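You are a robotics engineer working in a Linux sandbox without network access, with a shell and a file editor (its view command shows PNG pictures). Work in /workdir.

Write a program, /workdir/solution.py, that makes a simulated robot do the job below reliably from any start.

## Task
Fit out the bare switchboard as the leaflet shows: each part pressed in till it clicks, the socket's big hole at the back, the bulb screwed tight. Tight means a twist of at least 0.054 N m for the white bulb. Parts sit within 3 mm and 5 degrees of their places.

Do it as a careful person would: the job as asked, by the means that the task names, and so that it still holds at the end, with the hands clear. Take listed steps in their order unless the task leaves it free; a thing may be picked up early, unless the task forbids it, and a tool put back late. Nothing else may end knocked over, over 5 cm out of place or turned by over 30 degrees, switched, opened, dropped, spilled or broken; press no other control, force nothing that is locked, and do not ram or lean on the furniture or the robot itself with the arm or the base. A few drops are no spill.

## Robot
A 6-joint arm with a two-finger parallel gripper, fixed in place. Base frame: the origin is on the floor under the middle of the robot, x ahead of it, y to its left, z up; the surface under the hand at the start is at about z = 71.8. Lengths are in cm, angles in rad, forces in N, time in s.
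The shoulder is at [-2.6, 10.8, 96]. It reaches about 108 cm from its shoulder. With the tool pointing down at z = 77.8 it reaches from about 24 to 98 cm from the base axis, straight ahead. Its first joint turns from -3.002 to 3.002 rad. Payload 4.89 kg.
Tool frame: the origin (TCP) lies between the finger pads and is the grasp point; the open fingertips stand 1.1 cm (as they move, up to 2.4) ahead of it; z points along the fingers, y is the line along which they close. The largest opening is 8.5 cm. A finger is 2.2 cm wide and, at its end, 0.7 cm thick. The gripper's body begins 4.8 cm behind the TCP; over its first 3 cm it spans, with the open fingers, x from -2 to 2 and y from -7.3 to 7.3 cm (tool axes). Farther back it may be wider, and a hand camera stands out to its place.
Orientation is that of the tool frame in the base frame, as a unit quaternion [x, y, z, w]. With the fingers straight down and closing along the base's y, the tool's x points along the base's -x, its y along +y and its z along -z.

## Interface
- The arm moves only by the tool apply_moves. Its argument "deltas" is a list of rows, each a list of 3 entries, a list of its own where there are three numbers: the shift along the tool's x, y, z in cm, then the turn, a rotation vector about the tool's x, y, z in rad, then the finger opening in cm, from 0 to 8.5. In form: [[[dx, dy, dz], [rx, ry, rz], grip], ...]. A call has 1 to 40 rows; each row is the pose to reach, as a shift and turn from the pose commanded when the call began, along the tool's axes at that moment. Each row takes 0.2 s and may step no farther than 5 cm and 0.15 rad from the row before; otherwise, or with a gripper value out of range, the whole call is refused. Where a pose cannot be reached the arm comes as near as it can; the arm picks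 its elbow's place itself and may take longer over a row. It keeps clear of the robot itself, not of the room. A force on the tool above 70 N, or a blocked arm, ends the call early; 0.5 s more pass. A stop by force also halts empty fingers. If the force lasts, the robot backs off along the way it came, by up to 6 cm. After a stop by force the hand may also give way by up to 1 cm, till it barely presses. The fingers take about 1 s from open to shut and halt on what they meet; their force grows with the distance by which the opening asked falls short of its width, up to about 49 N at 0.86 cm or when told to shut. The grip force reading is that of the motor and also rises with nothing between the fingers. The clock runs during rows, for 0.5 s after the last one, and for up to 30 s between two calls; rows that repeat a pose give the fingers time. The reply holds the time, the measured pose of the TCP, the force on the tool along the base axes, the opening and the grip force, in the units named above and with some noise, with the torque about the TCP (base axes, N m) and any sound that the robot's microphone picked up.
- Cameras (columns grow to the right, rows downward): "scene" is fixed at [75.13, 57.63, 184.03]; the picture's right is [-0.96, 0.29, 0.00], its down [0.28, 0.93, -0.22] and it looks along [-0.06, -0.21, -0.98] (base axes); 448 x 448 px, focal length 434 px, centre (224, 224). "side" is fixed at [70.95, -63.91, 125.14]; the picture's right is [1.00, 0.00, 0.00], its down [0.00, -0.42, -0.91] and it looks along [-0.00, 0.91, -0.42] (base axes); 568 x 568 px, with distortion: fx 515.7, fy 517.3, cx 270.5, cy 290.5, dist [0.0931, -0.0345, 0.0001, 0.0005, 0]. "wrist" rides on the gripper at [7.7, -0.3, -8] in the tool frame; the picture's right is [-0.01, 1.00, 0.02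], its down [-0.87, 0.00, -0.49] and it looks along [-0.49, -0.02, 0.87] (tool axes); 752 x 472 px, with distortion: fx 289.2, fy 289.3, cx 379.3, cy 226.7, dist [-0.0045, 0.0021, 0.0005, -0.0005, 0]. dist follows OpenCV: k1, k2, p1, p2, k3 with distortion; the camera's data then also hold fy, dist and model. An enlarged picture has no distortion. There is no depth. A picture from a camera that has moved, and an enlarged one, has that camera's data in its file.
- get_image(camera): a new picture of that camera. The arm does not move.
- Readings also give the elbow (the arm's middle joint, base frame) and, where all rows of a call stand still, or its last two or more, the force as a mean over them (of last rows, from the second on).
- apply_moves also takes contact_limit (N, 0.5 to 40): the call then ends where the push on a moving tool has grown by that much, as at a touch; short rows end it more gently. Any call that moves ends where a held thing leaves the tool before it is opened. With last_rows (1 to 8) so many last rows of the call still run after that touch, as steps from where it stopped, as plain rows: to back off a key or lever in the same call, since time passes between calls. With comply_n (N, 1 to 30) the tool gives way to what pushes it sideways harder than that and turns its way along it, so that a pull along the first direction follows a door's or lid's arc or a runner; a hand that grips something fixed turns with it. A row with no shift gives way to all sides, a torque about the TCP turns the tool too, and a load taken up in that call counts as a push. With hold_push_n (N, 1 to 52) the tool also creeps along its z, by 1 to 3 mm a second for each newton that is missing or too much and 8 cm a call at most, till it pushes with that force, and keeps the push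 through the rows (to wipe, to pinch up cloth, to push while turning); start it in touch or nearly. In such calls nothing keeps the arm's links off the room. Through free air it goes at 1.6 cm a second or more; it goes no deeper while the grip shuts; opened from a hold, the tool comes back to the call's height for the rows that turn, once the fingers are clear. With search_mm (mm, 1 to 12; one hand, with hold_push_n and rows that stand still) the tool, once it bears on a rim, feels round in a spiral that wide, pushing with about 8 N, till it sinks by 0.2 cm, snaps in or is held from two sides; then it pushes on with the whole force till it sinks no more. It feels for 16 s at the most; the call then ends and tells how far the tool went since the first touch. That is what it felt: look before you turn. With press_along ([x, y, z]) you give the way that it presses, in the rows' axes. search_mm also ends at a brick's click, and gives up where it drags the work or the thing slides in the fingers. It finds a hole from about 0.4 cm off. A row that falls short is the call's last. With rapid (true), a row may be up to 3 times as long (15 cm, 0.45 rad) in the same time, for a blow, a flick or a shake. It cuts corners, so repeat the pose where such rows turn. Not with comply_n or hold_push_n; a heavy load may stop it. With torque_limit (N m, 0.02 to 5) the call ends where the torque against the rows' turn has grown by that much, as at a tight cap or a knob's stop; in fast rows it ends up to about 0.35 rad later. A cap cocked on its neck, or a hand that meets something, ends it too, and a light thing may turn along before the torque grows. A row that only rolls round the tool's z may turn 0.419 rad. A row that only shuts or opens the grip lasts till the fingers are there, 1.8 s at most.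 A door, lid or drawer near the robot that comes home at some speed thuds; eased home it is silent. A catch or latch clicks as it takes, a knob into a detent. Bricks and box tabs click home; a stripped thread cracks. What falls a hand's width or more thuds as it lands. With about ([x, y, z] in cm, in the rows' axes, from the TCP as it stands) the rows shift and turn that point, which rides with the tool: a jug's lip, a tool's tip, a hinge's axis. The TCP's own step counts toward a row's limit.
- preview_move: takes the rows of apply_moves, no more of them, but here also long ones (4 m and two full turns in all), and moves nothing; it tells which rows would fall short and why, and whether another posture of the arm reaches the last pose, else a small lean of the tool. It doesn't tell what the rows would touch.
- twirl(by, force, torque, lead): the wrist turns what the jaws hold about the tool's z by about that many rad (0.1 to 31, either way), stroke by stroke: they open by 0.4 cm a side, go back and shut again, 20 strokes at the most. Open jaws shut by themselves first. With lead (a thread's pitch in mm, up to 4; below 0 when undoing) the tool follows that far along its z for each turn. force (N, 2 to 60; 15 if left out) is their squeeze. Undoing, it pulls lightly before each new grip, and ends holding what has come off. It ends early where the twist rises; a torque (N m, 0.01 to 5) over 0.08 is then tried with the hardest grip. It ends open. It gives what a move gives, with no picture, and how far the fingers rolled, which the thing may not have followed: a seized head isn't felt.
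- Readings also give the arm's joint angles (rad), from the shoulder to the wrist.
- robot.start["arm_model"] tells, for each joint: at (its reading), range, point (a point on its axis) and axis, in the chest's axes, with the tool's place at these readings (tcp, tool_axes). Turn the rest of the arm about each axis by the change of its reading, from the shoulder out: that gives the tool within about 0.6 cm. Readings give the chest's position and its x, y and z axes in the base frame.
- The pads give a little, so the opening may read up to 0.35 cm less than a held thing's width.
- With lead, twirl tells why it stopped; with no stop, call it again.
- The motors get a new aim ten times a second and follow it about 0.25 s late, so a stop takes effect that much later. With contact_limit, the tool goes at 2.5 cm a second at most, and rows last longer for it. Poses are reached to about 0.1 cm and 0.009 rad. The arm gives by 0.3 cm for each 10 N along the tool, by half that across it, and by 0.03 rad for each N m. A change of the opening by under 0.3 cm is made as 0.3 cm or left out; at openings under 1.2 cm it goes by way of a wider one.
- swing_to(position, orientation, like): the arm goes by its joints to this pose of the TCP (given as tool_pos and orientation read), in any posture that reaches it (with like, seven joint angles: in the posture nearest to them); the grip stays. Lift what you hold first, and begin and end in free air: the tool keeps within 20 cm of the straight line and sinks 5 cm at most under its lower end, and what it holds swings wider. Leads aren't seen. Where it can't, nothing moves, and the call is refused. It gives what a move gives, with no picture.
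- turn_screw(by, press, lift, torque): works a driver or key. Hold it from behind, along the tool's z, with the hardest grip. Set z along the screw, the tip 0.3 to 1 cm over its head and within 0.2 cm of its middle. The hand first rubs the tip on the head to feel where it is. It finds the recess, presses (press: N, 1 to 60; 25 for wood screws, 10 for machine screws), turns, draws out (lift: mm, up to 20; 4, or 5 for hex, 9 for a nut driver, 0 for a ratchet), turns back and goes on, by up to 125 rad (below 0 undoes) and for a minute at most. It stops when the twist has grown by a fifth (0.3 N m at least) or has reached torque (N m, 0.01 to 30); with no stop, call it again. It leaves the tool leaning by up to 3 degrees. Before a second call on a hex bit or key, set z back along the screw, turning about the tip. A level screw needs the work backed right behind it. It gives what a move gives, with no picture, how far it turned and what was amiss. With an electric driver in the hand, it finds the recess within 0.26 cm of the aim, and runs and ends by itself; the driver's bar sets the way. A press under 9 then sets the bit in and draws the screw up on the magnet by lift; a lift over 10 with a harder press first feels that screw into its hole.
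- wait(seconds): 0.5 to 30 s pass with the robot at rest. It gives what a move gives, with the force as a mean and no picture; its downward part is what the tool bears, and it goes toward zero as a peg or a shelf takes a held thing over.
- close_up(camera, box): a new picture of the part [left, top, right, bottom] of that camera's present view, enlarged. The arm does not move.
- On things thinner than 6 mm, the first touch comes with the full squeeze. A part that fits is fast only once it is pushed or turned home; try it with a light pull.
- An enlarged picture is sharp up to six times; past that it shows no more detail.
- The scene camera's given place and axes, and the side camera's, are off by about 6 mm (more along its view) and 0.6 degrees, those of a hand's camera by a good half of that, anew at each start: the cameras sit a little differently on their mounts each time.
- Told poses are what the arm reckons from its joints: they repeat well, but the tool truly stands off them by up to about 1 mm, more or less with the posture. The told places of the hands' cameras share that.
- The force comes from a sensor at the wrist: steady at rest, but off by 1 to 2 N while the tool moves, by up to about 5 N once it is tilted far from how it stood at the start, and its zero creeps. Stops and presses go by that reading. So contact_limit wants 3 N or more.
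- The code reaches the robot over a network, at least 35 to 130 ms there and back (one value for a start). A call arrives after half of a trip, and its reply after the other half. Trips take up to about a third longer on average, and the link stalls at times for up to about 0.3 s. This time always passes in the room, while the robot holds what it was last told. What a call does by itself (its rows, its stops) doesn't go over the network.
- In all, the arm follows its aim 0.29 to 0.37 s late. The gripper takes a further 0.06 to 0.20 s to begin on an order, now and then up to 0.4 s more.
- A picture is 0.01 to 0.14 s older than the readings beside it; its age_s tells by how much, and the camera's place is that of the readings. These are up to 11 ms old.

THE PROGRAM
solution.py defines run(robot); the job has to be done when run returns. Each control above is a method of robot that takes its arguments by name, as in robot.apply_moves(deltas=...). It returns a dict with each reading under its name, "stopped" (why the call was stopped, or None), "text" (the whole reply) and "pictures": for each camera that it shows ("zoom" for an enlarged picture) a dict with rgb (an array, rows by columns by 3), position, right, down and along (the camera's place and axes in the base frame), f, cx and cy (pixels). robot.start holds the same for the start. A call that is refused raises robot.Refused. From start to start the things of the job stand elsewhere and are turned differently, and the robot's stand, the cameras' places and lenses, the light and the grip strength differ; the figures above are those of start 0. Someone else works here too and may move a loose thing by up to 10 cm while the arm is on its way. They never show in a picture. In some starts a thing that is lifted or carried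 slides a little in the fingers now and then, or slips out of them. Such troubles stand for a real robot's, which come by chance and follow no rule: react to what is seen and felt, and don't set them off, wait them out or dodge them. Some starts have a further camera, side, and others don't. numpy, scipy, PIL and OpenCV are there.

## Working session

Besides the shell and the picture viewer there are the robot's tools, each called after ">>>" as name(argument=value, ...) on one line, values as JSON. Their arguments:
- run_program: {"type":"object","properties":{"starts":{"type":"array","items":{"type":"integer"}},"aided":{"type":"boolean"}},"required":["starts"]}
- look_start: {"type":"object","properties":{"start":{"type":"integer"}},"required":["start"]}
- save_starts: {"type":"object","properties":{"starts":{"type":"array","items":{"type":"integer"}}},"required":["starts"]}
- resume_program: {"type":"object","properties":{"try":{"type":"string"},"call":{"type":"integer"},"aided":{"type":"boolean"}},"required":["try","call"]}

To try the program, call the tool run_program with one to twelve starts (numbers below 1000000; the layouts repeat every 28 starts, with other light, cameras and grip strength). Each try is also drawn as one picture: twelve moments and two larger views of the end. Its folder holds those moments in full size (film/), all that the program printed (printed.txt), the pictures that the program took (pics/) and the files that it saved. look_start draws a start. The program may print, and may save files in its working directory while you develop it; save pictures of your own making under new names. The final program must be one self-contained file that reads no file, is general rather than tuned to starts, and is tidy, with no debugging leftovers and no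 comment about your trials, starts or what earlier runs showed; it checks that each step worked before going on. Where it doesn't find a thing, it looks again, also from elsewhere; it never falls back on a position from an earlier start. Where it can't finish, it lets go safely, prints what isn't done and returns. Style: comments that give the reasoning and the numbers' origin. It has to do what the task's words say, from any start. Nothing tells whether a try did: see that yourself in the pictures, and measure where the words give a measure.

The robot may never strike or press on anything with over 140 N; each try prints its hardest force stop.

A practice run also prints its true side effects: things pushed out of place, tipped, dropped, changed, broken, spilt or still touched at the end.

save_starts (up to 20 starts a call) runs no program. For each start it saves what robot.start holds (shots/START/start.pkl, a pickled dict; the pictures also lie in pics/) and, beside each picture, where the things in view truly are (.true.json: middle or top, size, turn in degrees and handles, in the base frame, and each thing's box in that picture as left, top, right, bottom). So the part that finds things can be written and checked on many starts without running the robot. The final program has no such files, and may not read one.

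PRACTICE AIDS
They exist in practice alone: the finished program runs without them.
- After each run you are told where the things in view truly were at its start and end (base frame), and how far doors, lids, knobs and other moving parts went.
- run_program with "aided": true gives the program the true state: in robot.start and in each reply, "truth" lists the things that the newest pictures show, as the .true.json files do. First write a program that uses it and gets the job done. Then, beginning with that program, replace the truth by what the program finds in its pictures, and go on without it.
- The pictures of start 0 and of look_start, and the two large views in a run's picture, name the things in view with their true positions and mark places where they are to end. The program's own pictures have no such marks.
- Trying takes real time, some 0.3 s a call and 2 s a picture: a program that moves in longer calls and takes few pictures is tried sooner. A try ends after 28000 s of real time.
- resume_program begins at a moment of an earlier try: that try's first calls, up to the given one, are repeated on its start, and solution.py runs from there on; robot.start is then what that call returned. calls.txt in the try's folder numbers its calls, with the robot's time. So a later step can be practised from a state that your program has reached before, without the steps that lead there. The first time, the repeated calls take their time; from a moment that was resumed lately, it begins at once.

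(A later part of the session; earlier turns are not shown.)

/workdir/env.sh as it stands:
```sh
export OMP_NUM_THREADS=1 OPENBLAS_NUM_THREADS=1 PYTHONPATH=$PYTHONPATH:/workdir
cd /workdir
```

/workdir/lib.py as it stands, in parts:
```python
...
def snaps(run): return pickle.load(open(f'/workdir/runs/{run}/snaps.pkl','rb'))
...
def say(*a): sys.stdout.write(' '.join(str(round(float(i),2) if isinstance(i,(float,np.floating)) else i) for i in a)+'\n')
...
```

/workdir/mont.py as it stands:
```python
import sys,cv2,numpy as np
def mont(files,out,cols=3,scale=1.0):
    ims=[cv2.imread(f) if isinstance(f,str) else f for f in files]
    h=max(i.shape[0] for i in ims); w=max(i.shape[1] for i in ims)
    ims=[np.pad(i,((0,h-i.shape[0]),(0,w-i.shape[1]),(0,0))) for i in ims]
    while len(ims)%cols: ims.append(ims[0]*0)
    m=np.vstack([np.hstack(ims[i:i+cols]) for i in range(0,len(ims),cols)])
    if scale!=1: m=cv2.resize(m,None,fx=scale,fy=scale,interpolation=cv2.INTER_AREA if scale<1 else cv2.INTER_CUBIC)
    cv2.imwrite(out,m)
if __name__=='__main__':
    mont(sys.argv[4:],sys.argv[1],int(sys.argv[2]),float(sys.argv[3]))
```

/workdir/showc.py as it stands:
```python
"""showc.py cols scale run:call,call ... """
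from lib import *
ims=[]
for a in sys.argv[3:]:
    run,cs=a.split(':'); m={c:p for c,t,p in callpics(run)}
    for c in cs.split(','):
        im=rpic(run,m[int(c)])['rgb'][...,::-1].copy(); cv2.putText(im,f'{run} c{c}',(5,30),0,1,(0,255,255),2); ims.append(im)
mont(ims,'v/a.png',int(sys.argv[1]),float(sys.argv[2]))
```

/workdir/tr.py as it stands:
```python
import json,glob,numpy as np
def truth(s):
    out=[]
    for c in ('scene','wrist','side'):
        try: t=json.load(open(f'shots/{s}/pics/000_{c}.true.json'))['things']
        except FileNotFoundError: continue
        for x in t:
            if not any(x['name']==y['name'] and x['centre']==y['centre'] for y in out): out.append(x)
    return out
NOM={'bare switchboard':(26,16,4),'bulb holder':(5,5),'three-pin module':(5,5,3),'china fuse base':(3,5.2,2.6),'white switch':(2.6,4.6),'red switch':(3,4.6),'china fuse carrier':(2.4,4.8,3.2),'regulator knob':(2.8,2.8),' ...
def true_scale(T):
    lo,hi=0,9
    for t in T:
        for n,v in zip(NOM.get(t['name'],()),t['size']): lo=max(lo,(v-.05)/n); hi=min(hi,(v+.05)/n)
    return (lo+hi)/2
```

>>> run_program(starts=[70,71,72,73,74,76,77,78,81,83,62,63])

```text
start 70: the program ran to its end; ended at 855 s after 512 calls; force stops 0; side effects: none; picture: runs/015_start70/film.png
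truly, at the start (base frame, cm): bare switchboard middle [65.1, 46.6, 74.7], turned -39.0 degrees; bulb holder middle [29.6, 73.6, 75.5], turned 29.0 degrees; three-pin module middle [38.4, 83.6, 75.0], turned -175.0 degrees; china fuse base middle [41.8, 63.8, 74.8], turned 115.0 degrees; pilot lamp middle [36.6, 56.7, 74.5], turned -131.0 degrees; white switch middle [22.5, 66.3, 74.5], turned -52.0 degrees; white switch middle [43.0, 47.6, 74.6], turned 119.0 degrees; fan regulator middle [28.4, 79.4, 74.8], turned -48.0 degrees; red switch middle [44.3, 58.8, 74.9], turned 91.0 degrees; china fuse carrier middle [48.2, 69.7, 75.1], turned 137.0 degrees; regulator knob middle [33.3, 63.5, 74.4], turned -24.0 degrees; blue adaptor middle [36.2, 73.3, 75.3], turned 20.0 degrees; white bulb middle [53.6, 64.5, 77.1], turned -23.0 degrees; fittings board middle [40.5, 67.3, 73.5], turned -43.0 degrees
truly, at the end (base frame, cm): bare switchboard middle [65.1, 46.6, 74.7], turned -39.0 degrees; bulb holder middle [60.6, 54.6, 77.3], turned -35.0 degrees; three-pin module middle [73.8, 43.9, 76.8], turned -39.0 degrees; china fuse base middle [65.7, 50.5, 76.6], turned -39.0 degrees; pilot lamp middle [69.2, 47.6, 76.7], turned -136.0 degrees; white switch middle [54.8, 49.7, 76.7], turned -39.0 degrees; white switch middle [58.5, 46.7, 76.7], turned 141.0 degrees; fan regulator middle [63.7, 42.6, 76.9], turned -129.0 degrees; red switch middle [69.2, 38.2, 76.7], turned 141.0 degrees; china fuse carrier middle [65.7, 50.5, 78.5], turned 141.0 degrees; regulator knob middle [63.7, 42.6, 78.6], turned -46.0 degrees; blue adaptor middle [73.9, 44.1, 78.7], turned -39.0 degrees; white bulb middle [60.6, 54.6, 81.4], turned -153.0 degrees; spent match middle [57.6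, 75.5, 72.8], turned -42.0 degrees; minus key middle [79.9, 79.3, 90.6], slid to -0.0 (shut 0.0, open 0.2); spent match middle [60.2, 75.8, 72.8], turned 62.0 degrees
truly, parts that move: matchbox tray slides from 0 (shut) to 37 (open) mm: 0 at the start, 0 to 0 on the way, 0 at the end; minus key slides from 0 (shut) to 2 (open) mm: -0 at the start, -0 to -0 on the way, -0 at the end
Trying again: the white switch is no longer where it was.
All parts are fitted, and the bulb is tight.

start 71: the program ran to its end; ended at 835 s after 525 calls; force stops 0; side effects: none; picture: runs/015_start71/film.png
truly, at the start (base frame, cm): bare switchboard middle [79.0, 43.3, 73.8], turned -35.0 degrees; bulb holder middle [53.9, 78.3, 74.6], turned -161.0 degrees; three-pin module middle [56.2, 66.4, 74.1], turned -43.0 degrees; china fuse base middle [61.4, 62.7, 73.9], turned -15.0 degrees; pilot lamp middle [53.7, 51.8, 72.9], turned -47.0 degrees; white switch middle [45.4, 64.3, 74.0], turned 83.0 degrees; white switch middle [58.8, 47.3, 73.3], turned -28.0 degrees; fan regulator middle [41.9, 73.0, 73.5], turned -125.0 degrees; red switch middle [68.3, 58.5, 74.0], turned 160.0 degrees; china fuse carrier middle [66.6, 68.3, 74.2], turned 141.0 degrees; regulator knob middle [49.6, 68.8, 73.6], turned 15.0 degrees; blue adaptor middle [60.9, 73.1, 74.4], turned -36.0 degrees; white bulb middle [72.0, 63.8, 76.0], turned -175.0 degrees; fittings board middle [59.6, 65.6, 72.7], turned -39.0 degrees
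truly, at the end (base frame, cm): bare switchboard middle [78.2, 42.9, 73.8], turned -35.0 degrees; bulb holder middle [73.5, 50.1, 76.3], turned -167.0 degrees; three-pin module middle [86.5, 41.0, 75.8], turned -35.0 degrees; china fuse base middle [78.5, 46.6, 75.6], turned -35.0 degrees; pilot lamp middle [82.0, 44.1, 75.7], turned -10.0 degrees; white switch middle [68.4, 45.3, 75.7], turned 145.0 degrees; white switch middle [72.1, 42.7, 75.7], turned -35.0 degrees; fan regulator middle [77.2, 39.1, 75.9], turned 145.0 degrees; red switch middle [82.5, 35.3, 75.7], turned 145.0 degrees; china fuse carrier middle [78.5, 46.6, 77.4], turned 145.0 degrees; regulator knob middle [77.2, 39.1, 77.5], turned 7.0 degrees; blue adaptor middle [86.6, 41.1, 77.5], turned -35.0 degrees; white bulb middle [73.5, 50.1, 80.1], turned -86.0 degrees; fittings board middle [59.6, 65.6, 72.7], turned -39.0 degrees; spent match middle [76.1, 75.1, 72.0], turned 54.0 degrees; eggshell half middle [90.6, 64.4, 73.2], turned 158.0 degrees
truly, parts that move: matchbox tray slides from 0 (shut) to 34 (open) mm: 0 at the start, 0 to 0 on the way, 0 at the end; minus key slides from 0 (shut) to 2 (open) mm: -0 at the start, -0 to -0 on the way, -0 at the end
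All parts are fitted, and the bulb is tight.

start 72: the program ran to its end; ended at 999 s after 599 calls; force stops 2, the hardest at 70 N; side effects: none; picture: runs/015_start72/film.png
truly, at the start (base frame, cm): bare switchboard middle [77.6, 44.5, 73.5], turned -35.0 degrees; bulb holder middle [42.4, 68.6, 74.3], turned 132.0 degrees; three-pin module middle [43.8, 50.4, 73.6], turned 143.0 degrees; china fuse base middle [42.9, 76.6, 73.2], turned 4.0 degrees; pilot lamp middle [66.4, 62.5, 72.7], turned -30.0 degrees; white switch middle [33.7, 62.3, 73.8], turned 140.0 degrees; white switch middle [50.9, 50.6, 73.8], turned 4.0 degrees; fan regulator middle [47.2, 62.7, 74.0], turned -90.0 degrees; red switch middle [56.6, 50.2, 73.8], turned -69.0 degrees; china fuse carrier middle [57.3, 61.9, 73.9], turned 135.0 degrees; regulator knob middle [52.4, 57.7, 73.3], turned -123.0 degrees; blue adaptor middle [56.3, 71.3, 73.4], turned -131.0 degrees; white bulb middle [62.2, 57.0, 75.8], turned -161.0 degrees
truly, at the end (base frame, cm): bare switchboard middle [77.6, 44.6, 73.5], turned -35.0 degrees; bulb holder middle [72.9, 51.7, 76.0], turned 109.0 degrees; three-pin module middle [85.8, 42.7, 75.5], turned -34.0 degrees; china fuse base middle [77.9, 48.3, 75.3], turned -35.0 degrees; pilot lamp middle [81.3, 45.8, 75.4], turned 87.0 degrees; white switch middle [71.5, 44.3, 75.5], turned 145.0 degrees; white switch middle [67.9, 46.8, 75.5], turned -35.0 degrees; fan regulator middle [76.6, 40.8, 75.7], turned -35.0 degrees; red switch middle [82.0, 37.1, 75.5], turned -35.0 degrees; china fuse carrier middle [77.9, 48.3, 77.1], turned 146.0 degrees; regulator knob middle [76.6, 40.8, 77.2], turned -141.0 degrees; blue adaptor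 middle [85.9, 42.8, 77.3], turned -34.0 degrees; white bulb middle [72.9, 51.6, 79.8], turned -1.0 degrees; minus key middle [90.9, 75.2, 89.7], slid to -0.0 (shut 0.0, open 0.2); eggshell half middle [85.3, 62.3, 72.8], turned 158.0 degrees; blue jar lid middle [96.4, 55.5, 83.5], turned -42.0 degrees
truly, parts that move: matchbox tray slides from 0 (shut) to 38 (open) mm: 0 at the start, 0 to 0 on the way, 0 at the end; minus key slides from 0 (shut) to 2 (open) mm: -0 at the start, -0 to -0 on the way, -0 at the end
Trying again: the bulb holder is no longer where it was.
Looking for the bulb holder.
Trying again: the bulb holder is not home yet.
All parts are fitted, and the bulb is tight.

start 73: the program ran to its end; ended at 963 s after 549 calls; force stops 1, the hardest at 70 N; side effects: none; picture: runs/015_start73/film.png
truly, at the start (base frame, cm): bare switchboard middle [79.7, 25.9, 73.8], turned -44.0 degrees; bulb holder middle [42.1, 57.3, 74.6], turned -108.0 degrees; three-pin module middle [46.9, 64.7, 73.9], turned 0.0 degrees; china fuse base middle [58.1, 47.6, 73.9], turned 53.0 degrees; pilot lamp middle [50.6, 39.6, 73.6], turned -102.0 degrees; white switch middle [36.2, 54.7, 73.8], turned -91.0 degrees; white switch middle [53.4, 39.9, 74.0], turned -173.0 degrees; fan regulator middle [50.1, 53.8, 74.2], turned -73.0 degrees; red switch middle [59.7, 39.1, 74.0], turned 127.0 degrees; china fuse carrier middle [61.5, 52.4, 74.2], turned 131.0 degrees; regulator knob middle [44.8, 49.2, 73.6], turned -8.0 degrees; blue adaptor middle [56.7, 58.1, 74.3], turned -49.0 degrees; white bulb middle [80.0, 51.5, 73.7], turned 149.0 degrees
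truly, at the end (base frame, cm): bare switchboard middle [79.4, 26.0, 73.8], turned -44.0 degrees; bulb holder middle [75.9, 33.8, 76.4], turned -167.0 degrees; three-pin module middle [87.3, 22.9, 75.7], turned -43.0 degrees; china fuse base middle [80.3, 29.6, 75.6], turned 136.0 degrees; pilot lamp middle [83.3, 26.7, 75.7], turned 173.0 degrees; white switch middle [73.4, 26.7, 75.7], turned -44.0 degrees; white switch middle [70.2, 29.8, 75.7], turned 136.0 degrees; fan regulator middle [77.9, 22.4, 75.9], turned -134.0 degrees; red switch middle [82.6, 17.9, 75.7], turned 136.0 degrees; china fuse carrier middle [80.3, 29.6, 77.3], turned 136.0 degrees; regulator knob middle [77.9, 22.4, 77.5], turned -22.0 degrees; blue adaptor middle [87.4, 23.0, 77.5], turned -43.0 degrees; white bulb middle [75.9, 33.8, 80.2], turned 140.0 degrees; eggshell half middle [88.9, 45.8, 73.1], turned 150.0 degrees; minus key middle [96.4, 57.7, 89.9], slid to -0.0 (shut 0.0, open 0.2); blue jar lid middle [99.4, 34.8, 83.8], turned -25.0 degrees
truly, parts that move: brass gas spindle turns from 0 (shut) to 160 (open) degrees: 0 at the start, 0 to 0 on the way, 0 at the end; matchbox tray slides from 0 (shut) to 37 (open) mm: 0 at the start, 0 to 0 on the way, 0 at the end; black gas knob turns from 0 (shut) to 160 (open) degrees: 0 at the start, 0 to 0 on the way, 0 at the end; minus key slides from 0 (shut) to 2 (open) mm: -0 at the start, -0 to -0 on the way, -0 at the end
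All parts are fitted, and the bulb is tight.

start 74: the program ran to its end; ended at 1086 s after 617 calls; force stops 1, the hardest at 70 N; side effects: none; picture: runs/015_start74/film.png
truly, at the start (base frame, cm): bare switchboard middle [84.2, 32.8, 73.1], turned -60.0 degrees; bulb holder middle [60.0, 59.0, 74.0], turned -47.0 degrees; three-pin module middle [61.6, 71.9, 73.4], turned 157.0 degrees; china fuse base middle [67.5, 44.6, 73.2], turned 27.0 degrees; pilot lamp middle [52.5, 46.9, 72.4], turned -138.0 degrees; white switch middle [48.2, 64.6, 73.4], turned 144.0 degrees; white switch middle [63.6, 40.3, 73.4], turned 114.0 degrees; fan regulator middle [55.0, 64.8, 73.6], turned 118.0 degrees; red switch middle [63.0, 54.1, 73.4], turned 141.0 degrees; china fuse carrier middle [46.5, 60.6, 73.1], turned 48.0 degrees; regulator knob middle [50.2, 54.8, 72.9], turned -82.0 degrees; blue adaptor middle [55.8, 52.5, 73.7], turned 89.0 degrees; white bulb middle [73.4, 50.9, 75.6], turned -1.0 degrees
truly, at the end (base frame, cm): bare switchboard middle [78.9, 28.4, 73.1], turned -58.0 degrees; bulb holder middle [77.3, 37.6, 75.8], turned -50.0 degrees; three-pin module middle [86.4, 22.9, 75.3], turned -58.0 degrees; china fuse base middle [80.8, 32.0, 75.0], turned -58.0 degrees; pilot lamp middle [83.2, 28.0, 75.2], turned -43.0 degrees; white switch middle [70.1, 34.9, 75.2], turned 122.0 degrees; white switch middle [72.7, 30.8, 75.2], turned 122.0 degrees; fan regulator middle [76.3, 25.0, 75.4], turned 32.0 degrees; red switch middle [80.0, 18.9, 75.2], turned 122.0 degrees; china fuse carrier middle [80.8, 32.0, 77.0], turned -58.0 degrees; regulator knob middle [76.3, 25.0, 77.1], turned -116.0 degrees; blue adaptor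 middle [86.5, 23.0, 77.2], turned -58.0 degrees; white bulb middle [77.3, 37.6, 80.0], turned 35.0 degrees; eggshell half middle [92.9, 43.2, 72.2], turned -120.0 degrees; fittings board middle [60.7, 56.0, 72.0], turned -53.0 degrees; eggshell half middle [95.5, 52.8, 72.2], turned -29.0 degrees
truly, parts that move: matchbox tray slides from 0 (shut) to 37 (open) mm: 0 at the start, 0 to 0 on the way, 0 at the end
Trying again: the bulb holder has slipped out of the fingers.
Looking for the bulb holder.
All parts are fitted, and the bulb is tight.

start 76: the program ran to its end; ended at 951 s after 570 calls; force stops 0; side effects: none; picture: runs/015_start76/film.png
truly, at the start (base frame, cm): bare switchboard middle [76.8, 50.5, 73.3], turned -45.0 degrees; bulb holder middle [49.1, 73.2, 74.1], turned -151.0 degrees; three-pin module middle [52.4, 87.1, 72.8], turned -158.0 degrees; china fuse base middle [60.2, 62.1, 73.4], turned 121.0 degrees; pilot lamp middle [33.9, 75.6, 72.4], turned -76.0 degrees; white switch middle [38.8, 68.6, 73.5], turned 77.0 degrees; white switch middle [56.8, 53.6, 73.5], turned 168.0 degrees; fan regulator middle [40.4, 82.2, 73.0], turned 41.0 degrees; red switch middle [50.7, 65.7, 73.5], turned 142.0 degrees; china fuse carrier middle [59.5, 71.0, 73.7], turned 138.0 degrees; regulator knob middle [40.6, 64.4, 72.8], turned -141.0 degrees; blue adaptor middle [54.1, 76.2, 73.9], turned -42.0 degrees; white bulb middle [66.5, 71.1, 73.7], turned 85.0 degrees; fittings board middle [52.3, 68.7, 72.2], turned -42.0 degrees
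truly, at the end (base frame, cm): bare switchboard middle [75.5, 50.4, 73.3], turned -45.0 degrees; bulb holder middle [72.1, 58.3, 75.8], turned 149.0 degrees; three-pin module middle [83.4, 47.0, 75.3], turned -45.0 degrees; china fuse base middle [76.4, 54.0, 75.1], turned 135.0 degrees; pilot lamp middle [79.5, 50.9, 75.2], turned 109.0 degrees; white switch middle [66.1, 54.4, 75.2], turned 135.0 degrees; white switch middle [69.3, 51.2, 75.2], turned 135.0 degrees; fan regulator middle [73.8, 46.7, 75.4], turned -45.0 degrees; red switch middle [78.5, 42.0, 75.2], turned -45.0 degrees; china fuse carrier middle [76.4, 54.0, 76.9], turned 135.0 degrees; regulator knob middle [73.8, 46.7, 77.0], turned -158.0 degrees; blue adaptor middle [83.5, 47.1, 77.1], turned -46.0 degrees; white bulb middle [72.0, 58.3, 79.7], turned -129.0 degrees; spent match middle [75.5, 77.5, 71.5], turned 129.0 degrees; fittings board middle [52.3, 68.7, 72.2], turned -42.0 degrees; eggshell half middle [86.9, 63.7, 72.6], turned -125.0 degrees
truly, parts that move: matchbox tray slides from 0 (shut) to 36 (open) mm: 0 at the start, 0 to 0 on the way, 0 at the end
Trying again: the pilot lamp is no longer where it was.
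All parts are fitted, and the bulb is tight.

start 77: the program ran to its end; ended at 99 s after 50 calls; force stops 0; side effects: none; picture: runs/015_start77/film.png
truly, at the start (base frame, cm): bare switchboard middle [89.9, 35.4, 73.8], turned -54.0 degrees; bulb holder middle [63.5, 62.7, 74.7], turned 103.0 degrees; three-pin module middle [55.5, 56.0, 74.1], turned -68.0 degrees; china fuse base middle [65.3, 54.6, 73.9], turned -157.0 degrees; pilot lamp middle [58.3, 50.6, 74.0], turned 83.0 degrees; white switch middle [52.0, 65.2, 74.0], turned -109.0 degrees; white switch middle [67.2, 44.7, 74.0], turned 63.0 degrees; fan regulator middle [64.2, 74.5, 74.3], turned -109.0 degrees; red switch middle [72.0, 51.9, 74.0], turned -14.0 degrees; china fuse carrier middle [73.4, 60.8, 74.2], turned 127.0 degrees; regulator knob middle [48.4, 62.1, 73.5], turned -21.0 degrees; blue adaptor middle [56.2, 71.5, 74.4], turned -158.0 degrees; white bulb middle [78.2, 54.4, 76.3], turned -140.0 degrees
truly, at the end (base frame, cm): bare switchboard middle [89.9, 35.4, 73.8], turned -54.0 degrees; bulb holder middle [63.5, 62.7, 74.7], turned 103.0 degrees; three-pin module middle [55.5, 56.0, 74.1], turned -68.0 degrees; china fuse base middle [65.3, 54.6, 73.9], turned -157.0 degrees; pilot lamp middle [58.3, 50.6, 74.0], turned 83.0 degrees; white switch middle [52.0, 65.2, 74.0], turned -109.0 degrees; white switch middle [67.2, 44.7, 74.0], turned 63.0 degrees; fan regulator middle [64.2, 74.5, 74.3], turned -109.0 degrees; red switch middle [72.0, 51.9, 74.0], turned -14.0 degrees; china fuse carrier middle [73.4, 60.8, 74.2], turned 127.0 degrees; regulator knob middle [48.4, 62.1, 73.5], turned -21.0 degrees; blue adaptor middle [56.2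, 71.5, 74.4], turned -158.0 degrees; white bulb middle [78.2, 54.4, 76.3], turned -140.0 degrees; eggshell half middle [100.9, 45.5, 72.8], turned 44.0 degrees; blue jar lid middle [114.2, 41.6, 83.5], turned -63.0 degrees; turmeric jar middle [114.2, 41.6, 77.7], turned -63.0 degrees
Giving up: the switchboard was not found.
Not fitted: bulb holder, socket, fuse base, pilot lamp, white switch, white switch, regulator, red switch, fuse carrier, knob, adaptor, bulb.

start 78: the program ran to its end; ended at 844 s after 503 calls; force stops 0; side effects: none; picture: runs/015_start78/film.png
truly, at the start (base frame, cm): bare switchboard middle [79.1, 40.7, 73.1], turned -42.0 degrees; bulb holder middle [52.6, 70.4, 73.9], turned 52.0 degrees; three-pin module middle [54.3, 85.0, 72.6], turned 74.0 degrees; china fuse base middle [63.4, 60.0, 73.2], turned 29.0 degrees; pilot lamp middle [65.6, 53.7, 72.1], turned -121.0 degrees; white switch middle [41.4, 67.1, 73.3], turned 42.0 degrees; white switch middle [58.7, 56.3, 73.3], turned -133.0 degrees; fan regulator middle [46.4, 71.1, 73.5], turned 87.0 degrees; red switch middle [57.6, 63.8, 73.3], turned 102.0 degrees; china fuse carrier middle [62.3, 70.6, 73.4], turned 144.0 degrees; regulator knob middle [45.2, 62.0, 72.8], turned 79.0 degrees; blue adaptor middle [56.1, 75.3, 73.6], turned -40.0 degrees; white bulb middle [68.2, 66.4, 75.4], turned 38.0 degrees
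truly, at the end (base frame, cm): bare switchboard middle [79.1, 40.7, 73.1], turned -42.0 degrees; bulb holder middle [75.1, 48.7, 75.6], turned 40.0 degrees; three-pin module middle [87.4, 37.6, 75.1], turned -42.0 degrees; china fuse base middle [79.9, 44.4, 74.9], turned -42.0 degrees; pilot lamp middle [83.1, 41.4, 75.1], turned -67.0 degrees; white switch middle [72.7, 41.2, 75.1], turned -42.0 degrees; white switch middle [69.2, 44.3, 75.1], turned -42.0 degrees; fan regulator middle [77.5, 36.8, 75.3], turned 48.0 degrees; red switch middle [82.6, 32.2, 75.1], turned -42.0 degrees; china fuse carrier middle [79.9, 44.4, 76.8], turned 138.0 degrees; regulator knob middle [77.5, 36.8, 76.9], turned 38.0 degrees; blue adaptor middle [87.5, 37.7, 77.0], turned -42.0 degrees; white bulb middle [75.1, 48.7, 79.6], turned 141.0 degrees; eggshell half middle [90.0, 55.3, 72.3], turned -114.0 degrees; eggshell half middle [91.4, 63.0, 72.3], turned 151.0 degrees; eggshell half middle [93.4, 58.8, 72.3], turned -159.0 degrees
truly, parts that move: matchbox tray slides from 0 (shut) to 35 (open) mm: 0 at the start, 0 to 0 on the way, 0 at the end
All parts are fitted, and the bulb is tight.

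start 81: the program ran to its end; ended at 861 s after 541 calls; force stops 1, the hardest at 70 N; side effects: none; picture: runs/015_start81/film.png
truly, at the start (base frame, cm): bare switchboard middle [73.6, 44.1, 73.1], turned -37.0 degrees; bulb holder middle [39.0, 60.7, 74.0], turned -39.0 degrees; three-pin module middle [38.7, 76.1, 73.4], turned 162.0 degrees; china fuse base middle [44.0, 55.2, 73.2], turned -67.0 degrees; pilot lamp middle [47.6, 40.9, 72.1], turned -128.0 degrees; white switch middle [29.3, 56.9, 73.4], turned -128.0 degrees; white switch middle [42.9, 47.5, 73.4], turned 174.0 degrees; fan regulator middle [31.5, 64.5, 73.6], turned -118.0 degrees; red switch middle [50.1, 53.8, 73.4], turned 133.0 degrees; china fuse carrier middle [48.9, 63.2, 73.5], turned 140.0 degrees; regulator knob middle [52.3, 49.3, 72.9], turned -83.0 degrees; blue adaptor middle [42.6, 68.5, 73.7], turned -40.0 degrees; white bulb middle [54.8, 58.3, 75.6], turned 45.0 degrees; fittings board middle [41.1, 60.3, 72.0], turned -40.0 degrees
truly, at the end (base frame, cm): bare switchboard middle [73.6, 44.1, 73.1], turned -37.0 degrees; bulb holder middle [68.7, 52.1, 75.9], turned -78.0 degrees; three-pin module middle [82.7, 41.7, 75.3], turned -36.0 degrees; china fuse base middle [74.1, 48.2, 75.1], turned -37.0 degrees; pilot lamp middle [77.8, 45.3, 75.2], turned 76.0 degrees; white switch middle [62.9, 47.0, 75.2], turned 143.0 degrees; white switch middle [66.9, 44.0, 75.2], turned 143.0 degrees; fan regulator middle [72.4, 39.9, 75.5], turned -126.0 degrees; red switch middle [78.1, 35.6, 75.2], turned -37.0 degrees; china fuse carrier middle [74.1, 48.2, 77.0], turned -36.0 degrees; regulator knob middle [72.4, 39.9, 77.2], turned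 -90.0 degrees; blue adaptor middle [82.7, 41.8, 77.3], turned -36.0 degrees; white bulb middle [68.7, 52.1, 80.0], turned -136.0 degrees; minus key middle [83.2, 75.5, 89.1], slid to -0.0 (shut 0.0, open 0.2); eggshell half middle [78.2, 62.4, 72.2], turned 161.0 degrees; blue jar lid middle [89.6, 56.1, 82.9], turned -39.0 degrees
truly, parts that move: power key slides from 0 (shut) to 2 (open) mm: -0 at the start, -0 to -0 on the way, -0 at the end; plus key slides from 0 (shut) to 2 (open) mm: -0 at the start, -0 to -0 on the way, -0 at the end; matchbox tray slides from 0 (shut) to 39 (open) mm: 0 at the start, 0 to 0 on the way, 0 at the end; minus key slides from 0 (shut) to 2 (open) mm: -0 at the start, -0 to -0 on the way, -0 at the end
Trying again: the white switch is no longer where it was.
All parts are fitted, and the bulb is tight.

start 83: the program ran to its end; ended at 856 s after 499 calls; force stops 1, the hardest at 70 N; side effects: none; picture: runs/015_start83/film.png
truly, at the start (base frame, cm): bare switchboard middle [69.0, 33.4, 74.7], turned -34.0 degrees; bulb holder middle [41.1, 72.8, 75.6], turned 75.0 degrees; three-pin module middle [44.7, 66.0, 75.0], turned -102.0 degrees; china fuse base middle [53.6, 49.9, 74.8], turned 63.0 degrees; pilot lamp middle [37.2, 63.0, 74.6], turned 150.0 degrees; white switch middle [34.2, 70.5, 75.0], turned 55.0 degrees; white switch middle [45.8, 46.9, 75.0], turned 76.0 degrees; fan regulator middle [48.0, 77.0, 75.2], turned 72.0 degrees; red switch middle [43.2, 57.5, 75.0], turned 157.0 degrees; china fuse carrier middle [54.6, 62.1, 75.1], turned 118.0 degrees; regulator knob middle [29.0, 67.3, 73.7], turned 42.0 degrees; blue adaptor middle [51.0, 69.3, 75.3], turned -62.0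 degrees; white bulb middle [63.3, 59.9, 75.0], turned 83.0 degrees
truly, at the end (base frame, cm): bare switchboard middle [69.0, 33.4, 74.7], turned -34.0 degrees; bulb holder middle [63.8, 41.0, 77.4], turned 39.0 degrees; three-pin module middle [78.0, 31.5, 76.8], turned -34.0 degrees; china fuse base middle [69.2, 37.4, 76.6], turned 146.0 degrees; pilot lamp middle [73.1, 34.8, 76.8], turned -20.0 degrees; white switch middle [58.4, 35.6, 76.8], turned -34.0 degrees; white switch middle [62.4, 33.0, 76.8], turned 146.0 degrees; fan regulator middle [68.0, 29.2, 77.0], turned 146.0 degrees; red switch middle [73.9, 25.3, 76.8], turned 146.0 degrees; china fuse carrier middle [69.2, 37.4, 78.5], turned 146.0 degrees; regulator knob middle [68.0, 29.2, 78.7], turned 25.0 degrees; blue adaptor middle [78.1, 31.6, 78.7], turned -34.0 degrees; white bulb middle [63.8, 40.9, 81.5], turned 135.0 degrees; eggshell half middle [79.5, 53.4, 73.9], turned 167.0 degrees; spent match middle [66.9, 66.4, 72.8], turned 59.0 degrees; fittings board middle [46.6, 62.4, 73.6], turned -62.0 degrees
truly, parts that move: matchbox tray slides from 0 (shut) to 35 (open) mm: 0 at the start, 0 to 0 on the way, 0 at the end
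All parts are fitted, and the bulb is tight.

start 62: the program ran to its end; ended at 1201 s after 585 calls; force stops 0; side effects: sb bulb on the floor; spent match was pushed out of place; sb board was pushed out of place; picture: runs/015_start62/film.png
truly, at the start (base frame, cm): bare switchboard middle [77.5, 44.0, 74.4], turned -45.0 degrees; bulb holder middle [47.0, 58.0, 75.3], turned -146.0 degrees; three-pin module middle [48.9, 80.9, 74.7], turned 36.0 degrees; china fuse base middle [50.8, 67.7, 74.5], turned -134.0 degrees; pilot lamp middle [36.0, 65.6, 74.2], turned -93.0 degrees; white switch middle [35.8, 69.7, 74.7], turned -122.0 degrees; white switch middle [56.1, 50.1, 74.7], turned -122.0 degrees; fan regulator middle [42.9, 75.8, 74.9], turned -29.0 degrees; red switch middle [56.1, 61.8, 74.7], turned 56.0 degrees; china fuse carrier middle [62.0, 72.8, 74.8], turned 40.0 degrees; regulator knob middle [40.8, 63.7, 74.1], turned -113.0 degrees; blue adaptor middle [54.6, 74.6, 75.0], turned -45.0 degrees; white bulb middle [66.4, 62.7, 77.0], turned 12.0 degrees
truly, at the end (base frame, cm): bare switchboard middle [77.5, 44.0, 74.4], turned -45.0 degrees; bulb holder middle [73.7, 53.2, 77.2], turned -116.0 degrees; three-pin module middle [86.6, 40.1, 76.7], turned -45.0 degrees; china fuse base middle [78.6, 48.2, 76.4], turned 135.0 degrees; pilot lamp middle [82.1, 44.6, 76.6], turned 116.0 degrees; white switch middle [70.5, 45.0, 76.6], turned 135.0 degrees; white switch middle [66.8, 48.7, 76.6], turned -45.0 degrees; fan regulator middle [75.6, 39.9, 76.8], turned 45.0 degrees; red switch middle [80.9, 34.5, 76.6], turned 135.0 degrees; china fuse carrier middle [78.6, 48.2, 78.5], turned -45.0 degrees; regulator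 knob middle [7.3, 16.1, 6.1], turned -30.0 degrees; blue adaptor middle [74.0, 60.2, 81.8], turned -125.0 degrees; white bulb middle [25.6, 13.8, 2.3], turned -73.0 degrees; blue jar lid middle [100.8, 53.0, 84.1], turned -32.0 degrees; eggshell half middle [85.5, 56.0, 73.4], turned -59.0 degrees; turmeric jar middle [100.8, 53.0, 78.3], turned -32.0 degrees
truly, parts that move: matchbox tray slides from 0 (shut) to 34 (open) mm: 0 at the start, 0 to 0 on the way, 0 at the end
Trying again: the switchboard is no longer where it was.
Looking for the knob.
Looking for the knob.
Looking for the knob.
Giving up: the knob is nowhere to be seen.
Not fitted: knob, adaptor, bulb.

start 63: the program ran to its end; ended at 913 s after 560 calls; force stops 1, the hardest at 70 N; side effects: none; picture: runs/015_start63/film.png
truly, at the start (base frame, cm): bare switchboard middle [83.1, 45.4, 74.5], turned -59.0 degrees; bulb holder middle [51.3, 80.0, 75.4], turned -57.0 degrees; three-pin module middle [46.7, 72.2, 74.8], turned -57.0 degrees; china fuse base middle [60.4, 61.1, 74.6], turned 119.0 degrees; pilot lamp middle [50.1, 62.4, 74.3], turned 129.0 degrees; white switch middle [38.5, 69.4, 74.7], turned 77.0 degrees; white switch middle [55.2, 50.2, 74.7], turned -84.0 degrees; fan regulator middle [53.0, 68.4, 75.0], turned -47.0 degrees; red switch middle [63.8, 56.8, 74.7], turned 106.0 degrees; china fuse carrier middle [62.4, 50.4, 74.5], turned 139.0 degrees; regulator knob middle [68.6, 69.6, 73.8], turned -170.0 degrees; blue adaptor middle [57.8, 73.3, 75.1], turned -46.0 degrees; white bulb middle [68.9, 61.4, 77.0], turned -90.0 degrees
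truly, at the end (base frame, cm): bare switchboard middle [83.0, 45.4, 74.5], turned -58.0 degrees; bulb holder middle [81.3, 54.8, 77.3], turned -104.0 degrees; three-pin module middle [90.8, 39.7, 76.7], turned -58.0 degrees; china fuse base middle [84.9, 49.0, 76.5], turned 122.0 degrees; pilot lamp middle [87.5, 44.9, 76.6], turned 111.0 degrees; white switch middle [76.5, 47.8, 76.6], turned 122.0 degrees; white switch middle [73.9, 52.1, 76.6], turned -58.0 degrees; fan regulator middle [80.3, 41.8, 76.9], turned -59.0 degrees; red switch middle [84.2, 35.5, 76.6], turned 122.0 degrees; china fuse carrier middle [84.9, 49.0, 78.5], turned -58.0 degrees; regulator knob middle [80.3, 41.8, 78.7], turned 151.0 degrees; blue adaptor middle [90.9, 39.7, 78.7], turned -58.0 degrees; white bulb middle [81.3, 54.8, 81.6], turned 53.0 degrees; blue jar lid middle [102.6, 53.7, 84.2], turned -44.0 degrees; eggshell half middle [94.3, 55.0, 73.5], turned -105.0 degrees; turmeric jar middle [102.6, 53.7, 78.5], turned -44.0 degrees
truly, parts that move: power key slides from 0 (shut) to 2 (open) mm: -0 at the start, -0 to -0 on the way, -0 at the end; plus key slides from 0 (shut) to 2 (open) mm: -0 at the start, -0 to -0 on the way, -0 at the end; matchbox tray slides from 0 (shut) to 38 (open) mm: 0 at the start, 0 to 0 on the way, 0 at the end
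All parts are fitted, and the bulb is tight.
```

```bash
cd /workdir && . ./env.sh; python3 audit.py 015; cat runs/015_start77/log.txt | cut -c1-140 | head -20; ./lg 015_start62 "== fuse carrier" 16; python3 - <<'E'
from lib import *
S=snaps('015_start62')
c0=[c for c,d in S.items() if d['held'] and d['held'][0]=='fuse carrier'][0]
for c in range(c0-3,c0+8):
    r=S[c]['reply']
    say(c,S[c]['call'][0],*([r['tool_pos'],r['contact_force'],r['ft_torque'],r['grip_width']] if 'tool_pos' in r else []))
E
```

```text
015_start62 snaps 1111111110 F 40 search 0001000110 off [0.03 0.03 0.14] minsc 0 twirl [] ['406:thud, thud, thud, thud'] cpu 315.79
015_start63 snaps 111111111110 F 40 search 000000000000 off [0.01 0.02 0.09] minsc 0.67 twirl ['9.36T', '0.02T'] [] cpu 79.47
015_start70 snaps 111111111110 F 40 search 001000000000 off [0.02 0.07 0.1 ] minsc 0.71 twirl ['7.92T', '0.02T'] [] cpu 92.1
015_start71 snaps 111111111110 F 40 search 001001000000 off [0.03 0.02 0.12] minsc 0.81 twirl ['10.0?', '0.51T', '0.02T'] [] cpu 69.35
015_start72 snaps 111111111110 F 52 search 001000000000 off [0.05 0.04 0.1 ] minsc 0.66 twirl ['9.2T', '0.0T'] [] cpu 93.64
015_start73 snaps 111111111110 F 52 search 010100000000 off [0.05 0.05 0.13] minsc 0.84 twirl ['10.0?', '0.66T', '0.02T'] [] cpu 101.29
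015_start74 snaps 111111111110 F 40 search 001000000000 off [0.03 0.05 0.14] minsc 0.82 twirl ['10.0?', '1.34T', '0.02T'] [] cpu 173.43
015_start76 snaps 111111111110 F 30 search 000000001000 off [0.03 0.03 0.11] minsc 0.79 twirl ['10.0?', '0.51T', '0.02T'] [] cpu 88.8
015_start77 snaps  F 0 search  off  minsc 1 twirl [] [] cpu 11.67
015_start78 snaps 111111111110 F 40 search 000000000000 off [0.02 0.04 0.07] minsc 0.81 twirl ['10.0?', '0.31T', '0.02T'] [] cpu 69.47
015_start81 snaps 111111111110 F 40 search 000100000000 off [0.02 0.06 0.12] minsc 0.67 twirl ['7.8T', '0.02T'] [] cpu 74.15
015_start83 snaps 111111111110 F 40 search 010000000000 off [0.02 0.06 0.09] minsc 0.73 twirl ['10.0?', '1.06T', '0.0T'] [] cpu 65.62
5 leaflet 0.68 [106.03   2.34  71.6 ] -1.01 1.0
7 board 0.97 [89.75 36.01 77.13] 1.06
16 calibration [ 0.   -0.29 -0.98 -0.22  0.   -0.   -0.01 -0.65 -0.71  0.55 -0.02] [0.99 0.89 0.38 1.   0.41]
18 board 0.98 [89.73 36.02 77.08] 1.06
27 calibration [-0.   -0.26 -0.96 -0.3   0.   -0.01  0.   -0.6  -0.74  0.62 -0.02] [1.   0.89 1.   1.   0.39]
29 board 0.98 [89.74 36.02 77.1 ] 1.06
38 calibration [-0.   -0.29 -0.96 -0.23  0.   -0.01  0.   -0.58 -0.71  0.54 -0.02] [1.   0.88 0.35 1.   0.42]
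40 board 0.98 [89.73 36.02 77.07] 1.06
49 calibration [ 0.   -0.26 -0.95 -0.36  0.   -0.   -0.01 -0.64 -0.76  0.69 -0.02] [1.   0.85 1.   1.   0.41]
49 !! Giving up: the switchboard was not found.
50 !! Not fitted: bulb holder, socket, fuse base, pilot lamp, white switch, white switch, regulator, red switch, fuse carrier, knob, adaptor
50 end 11.67
393 == fuse carrier 678.2 77.02
397 seen [(adaptor, 0.96, 0), (fuse carrier, 0.75, 0)] 11
397 plan True 1.01 [0. 0.] 4.34 5.54
399 last look 0.91 [ 0.03 -0.02 -0. ]
402 grip 4.34 4.32 56.8 [ 0.46 0.67 -0.14]
405 held 0.82 0.82 [ 0.03 -0. 0.01] [-0. 0. 0.1]
406 heard: thud, thud, thud, thud 706.0
407 held 0.63 0.63 [0.06 0. 0.02] [-0. -0. 0.1]
408 board 0.27 [-0.02 -0.11 0. ]
408 !! Trying again: the switchboard is no longer where it was.
412 board 0.68 [ 0.02 -0.05 0. ]
413 held 0.73 0.73 [0.02 0. 0.01] [-0. -0. 0.2]
415 held 0.67 0.67 [-0.01 0. -0.01] [-0. 0. 0.1]
416 board 0.57 [-0.05 -0.02 0. ]
419 touch 1.31 [0.05 0.02] 0.1
420 light push 1.29
421 stop: stopped in row 5: it sank and bears again, or is held from two sides
400 apply_moves [61.67, 72.51, 81.29] [-1.1, 0.6, -0.1] [-0.07, -0.15, -0.02] 5.51
401 apply_moves [61.76, 72.52, 77.27] [-0.7, 0.2, 0.1] [-0.01, -0.09, 0.0] 5.51
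402 apply_moves [61.73, 72.53, 77.3] [-0.6, -0.3, 0.2] [0.03, -0.02, -0.02] 4.32
403 apply_moves [61.69, 72.51, 78.87] [0.2, 1.2, -4.5] [0.19, 0.0, -0.11] 4.32
404 apply_moves [61.75, 72.64, 81.37] [-0.8, 0.4, -5.4] [0.3, -0.31, -0.14] 4.32
405 close_up
406 apply_moves [78.43, 48.44, 85.01] [-0.2, -0.6, 0.4] [-0.01, -0.07, 0.0] 4.32
407 close_up
408 close_up
409 apply_moves [78.43, 48.45, 85.0] [-0.2, -0.5, 0.4] [-0.03, -0.08, 0.0] 4.32
410 apply_moves [78.4, 48.48, 88.15] [-0.6, -0.1, -1.0] [0.03, -0.08, -0.03] 4.32
```

```bash
cd /workdir && . ./env.sh && python3 - <<'E'
from lib import *
F=[]
for r in sorted(glob.glob('runs/01[45]_*')):
    S=snaps(r[5:])
    for c in S:
        if c>1 and c-1 in S and S[c]['held'] and not S[c-1]['held']:
            z=[S[k]['reply'] for k in range(c-6,c-3) if 'mean force' in S[k]['reply']][-1]['mean force'][2]
            F.append((round(S[c]['reply']['contact_force'][2]-z,1),r[9:],c,S[c]['held'][0]))
F.sort(); say(len(F),F[:6],F[-3:])
E
cat resume.py; python3 showc.py 3 0.6 015_start77:7,9,11,14,16
```

```text
"""resume.py run call: builds solution.py with the job's state after that call"""
import sys,pickle,base64,os
os.system('./build.sh'); d=pickle.load(open(f'runs/{sys.argv[1]}/snaps.pkl','rb'))[int(sys.argv[2])+1]; d.pop('reply'); d.pop('call')
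s=open('solution.py').read().replace('RESUME = None','RESUME = %r'%base64.b64encode(pickle.dumps(d))); open('solution.py','w').write(s)Traceback (most recent call last):
  File "<stdin>", line 7, in <module>
IndexError: list index out of range
```

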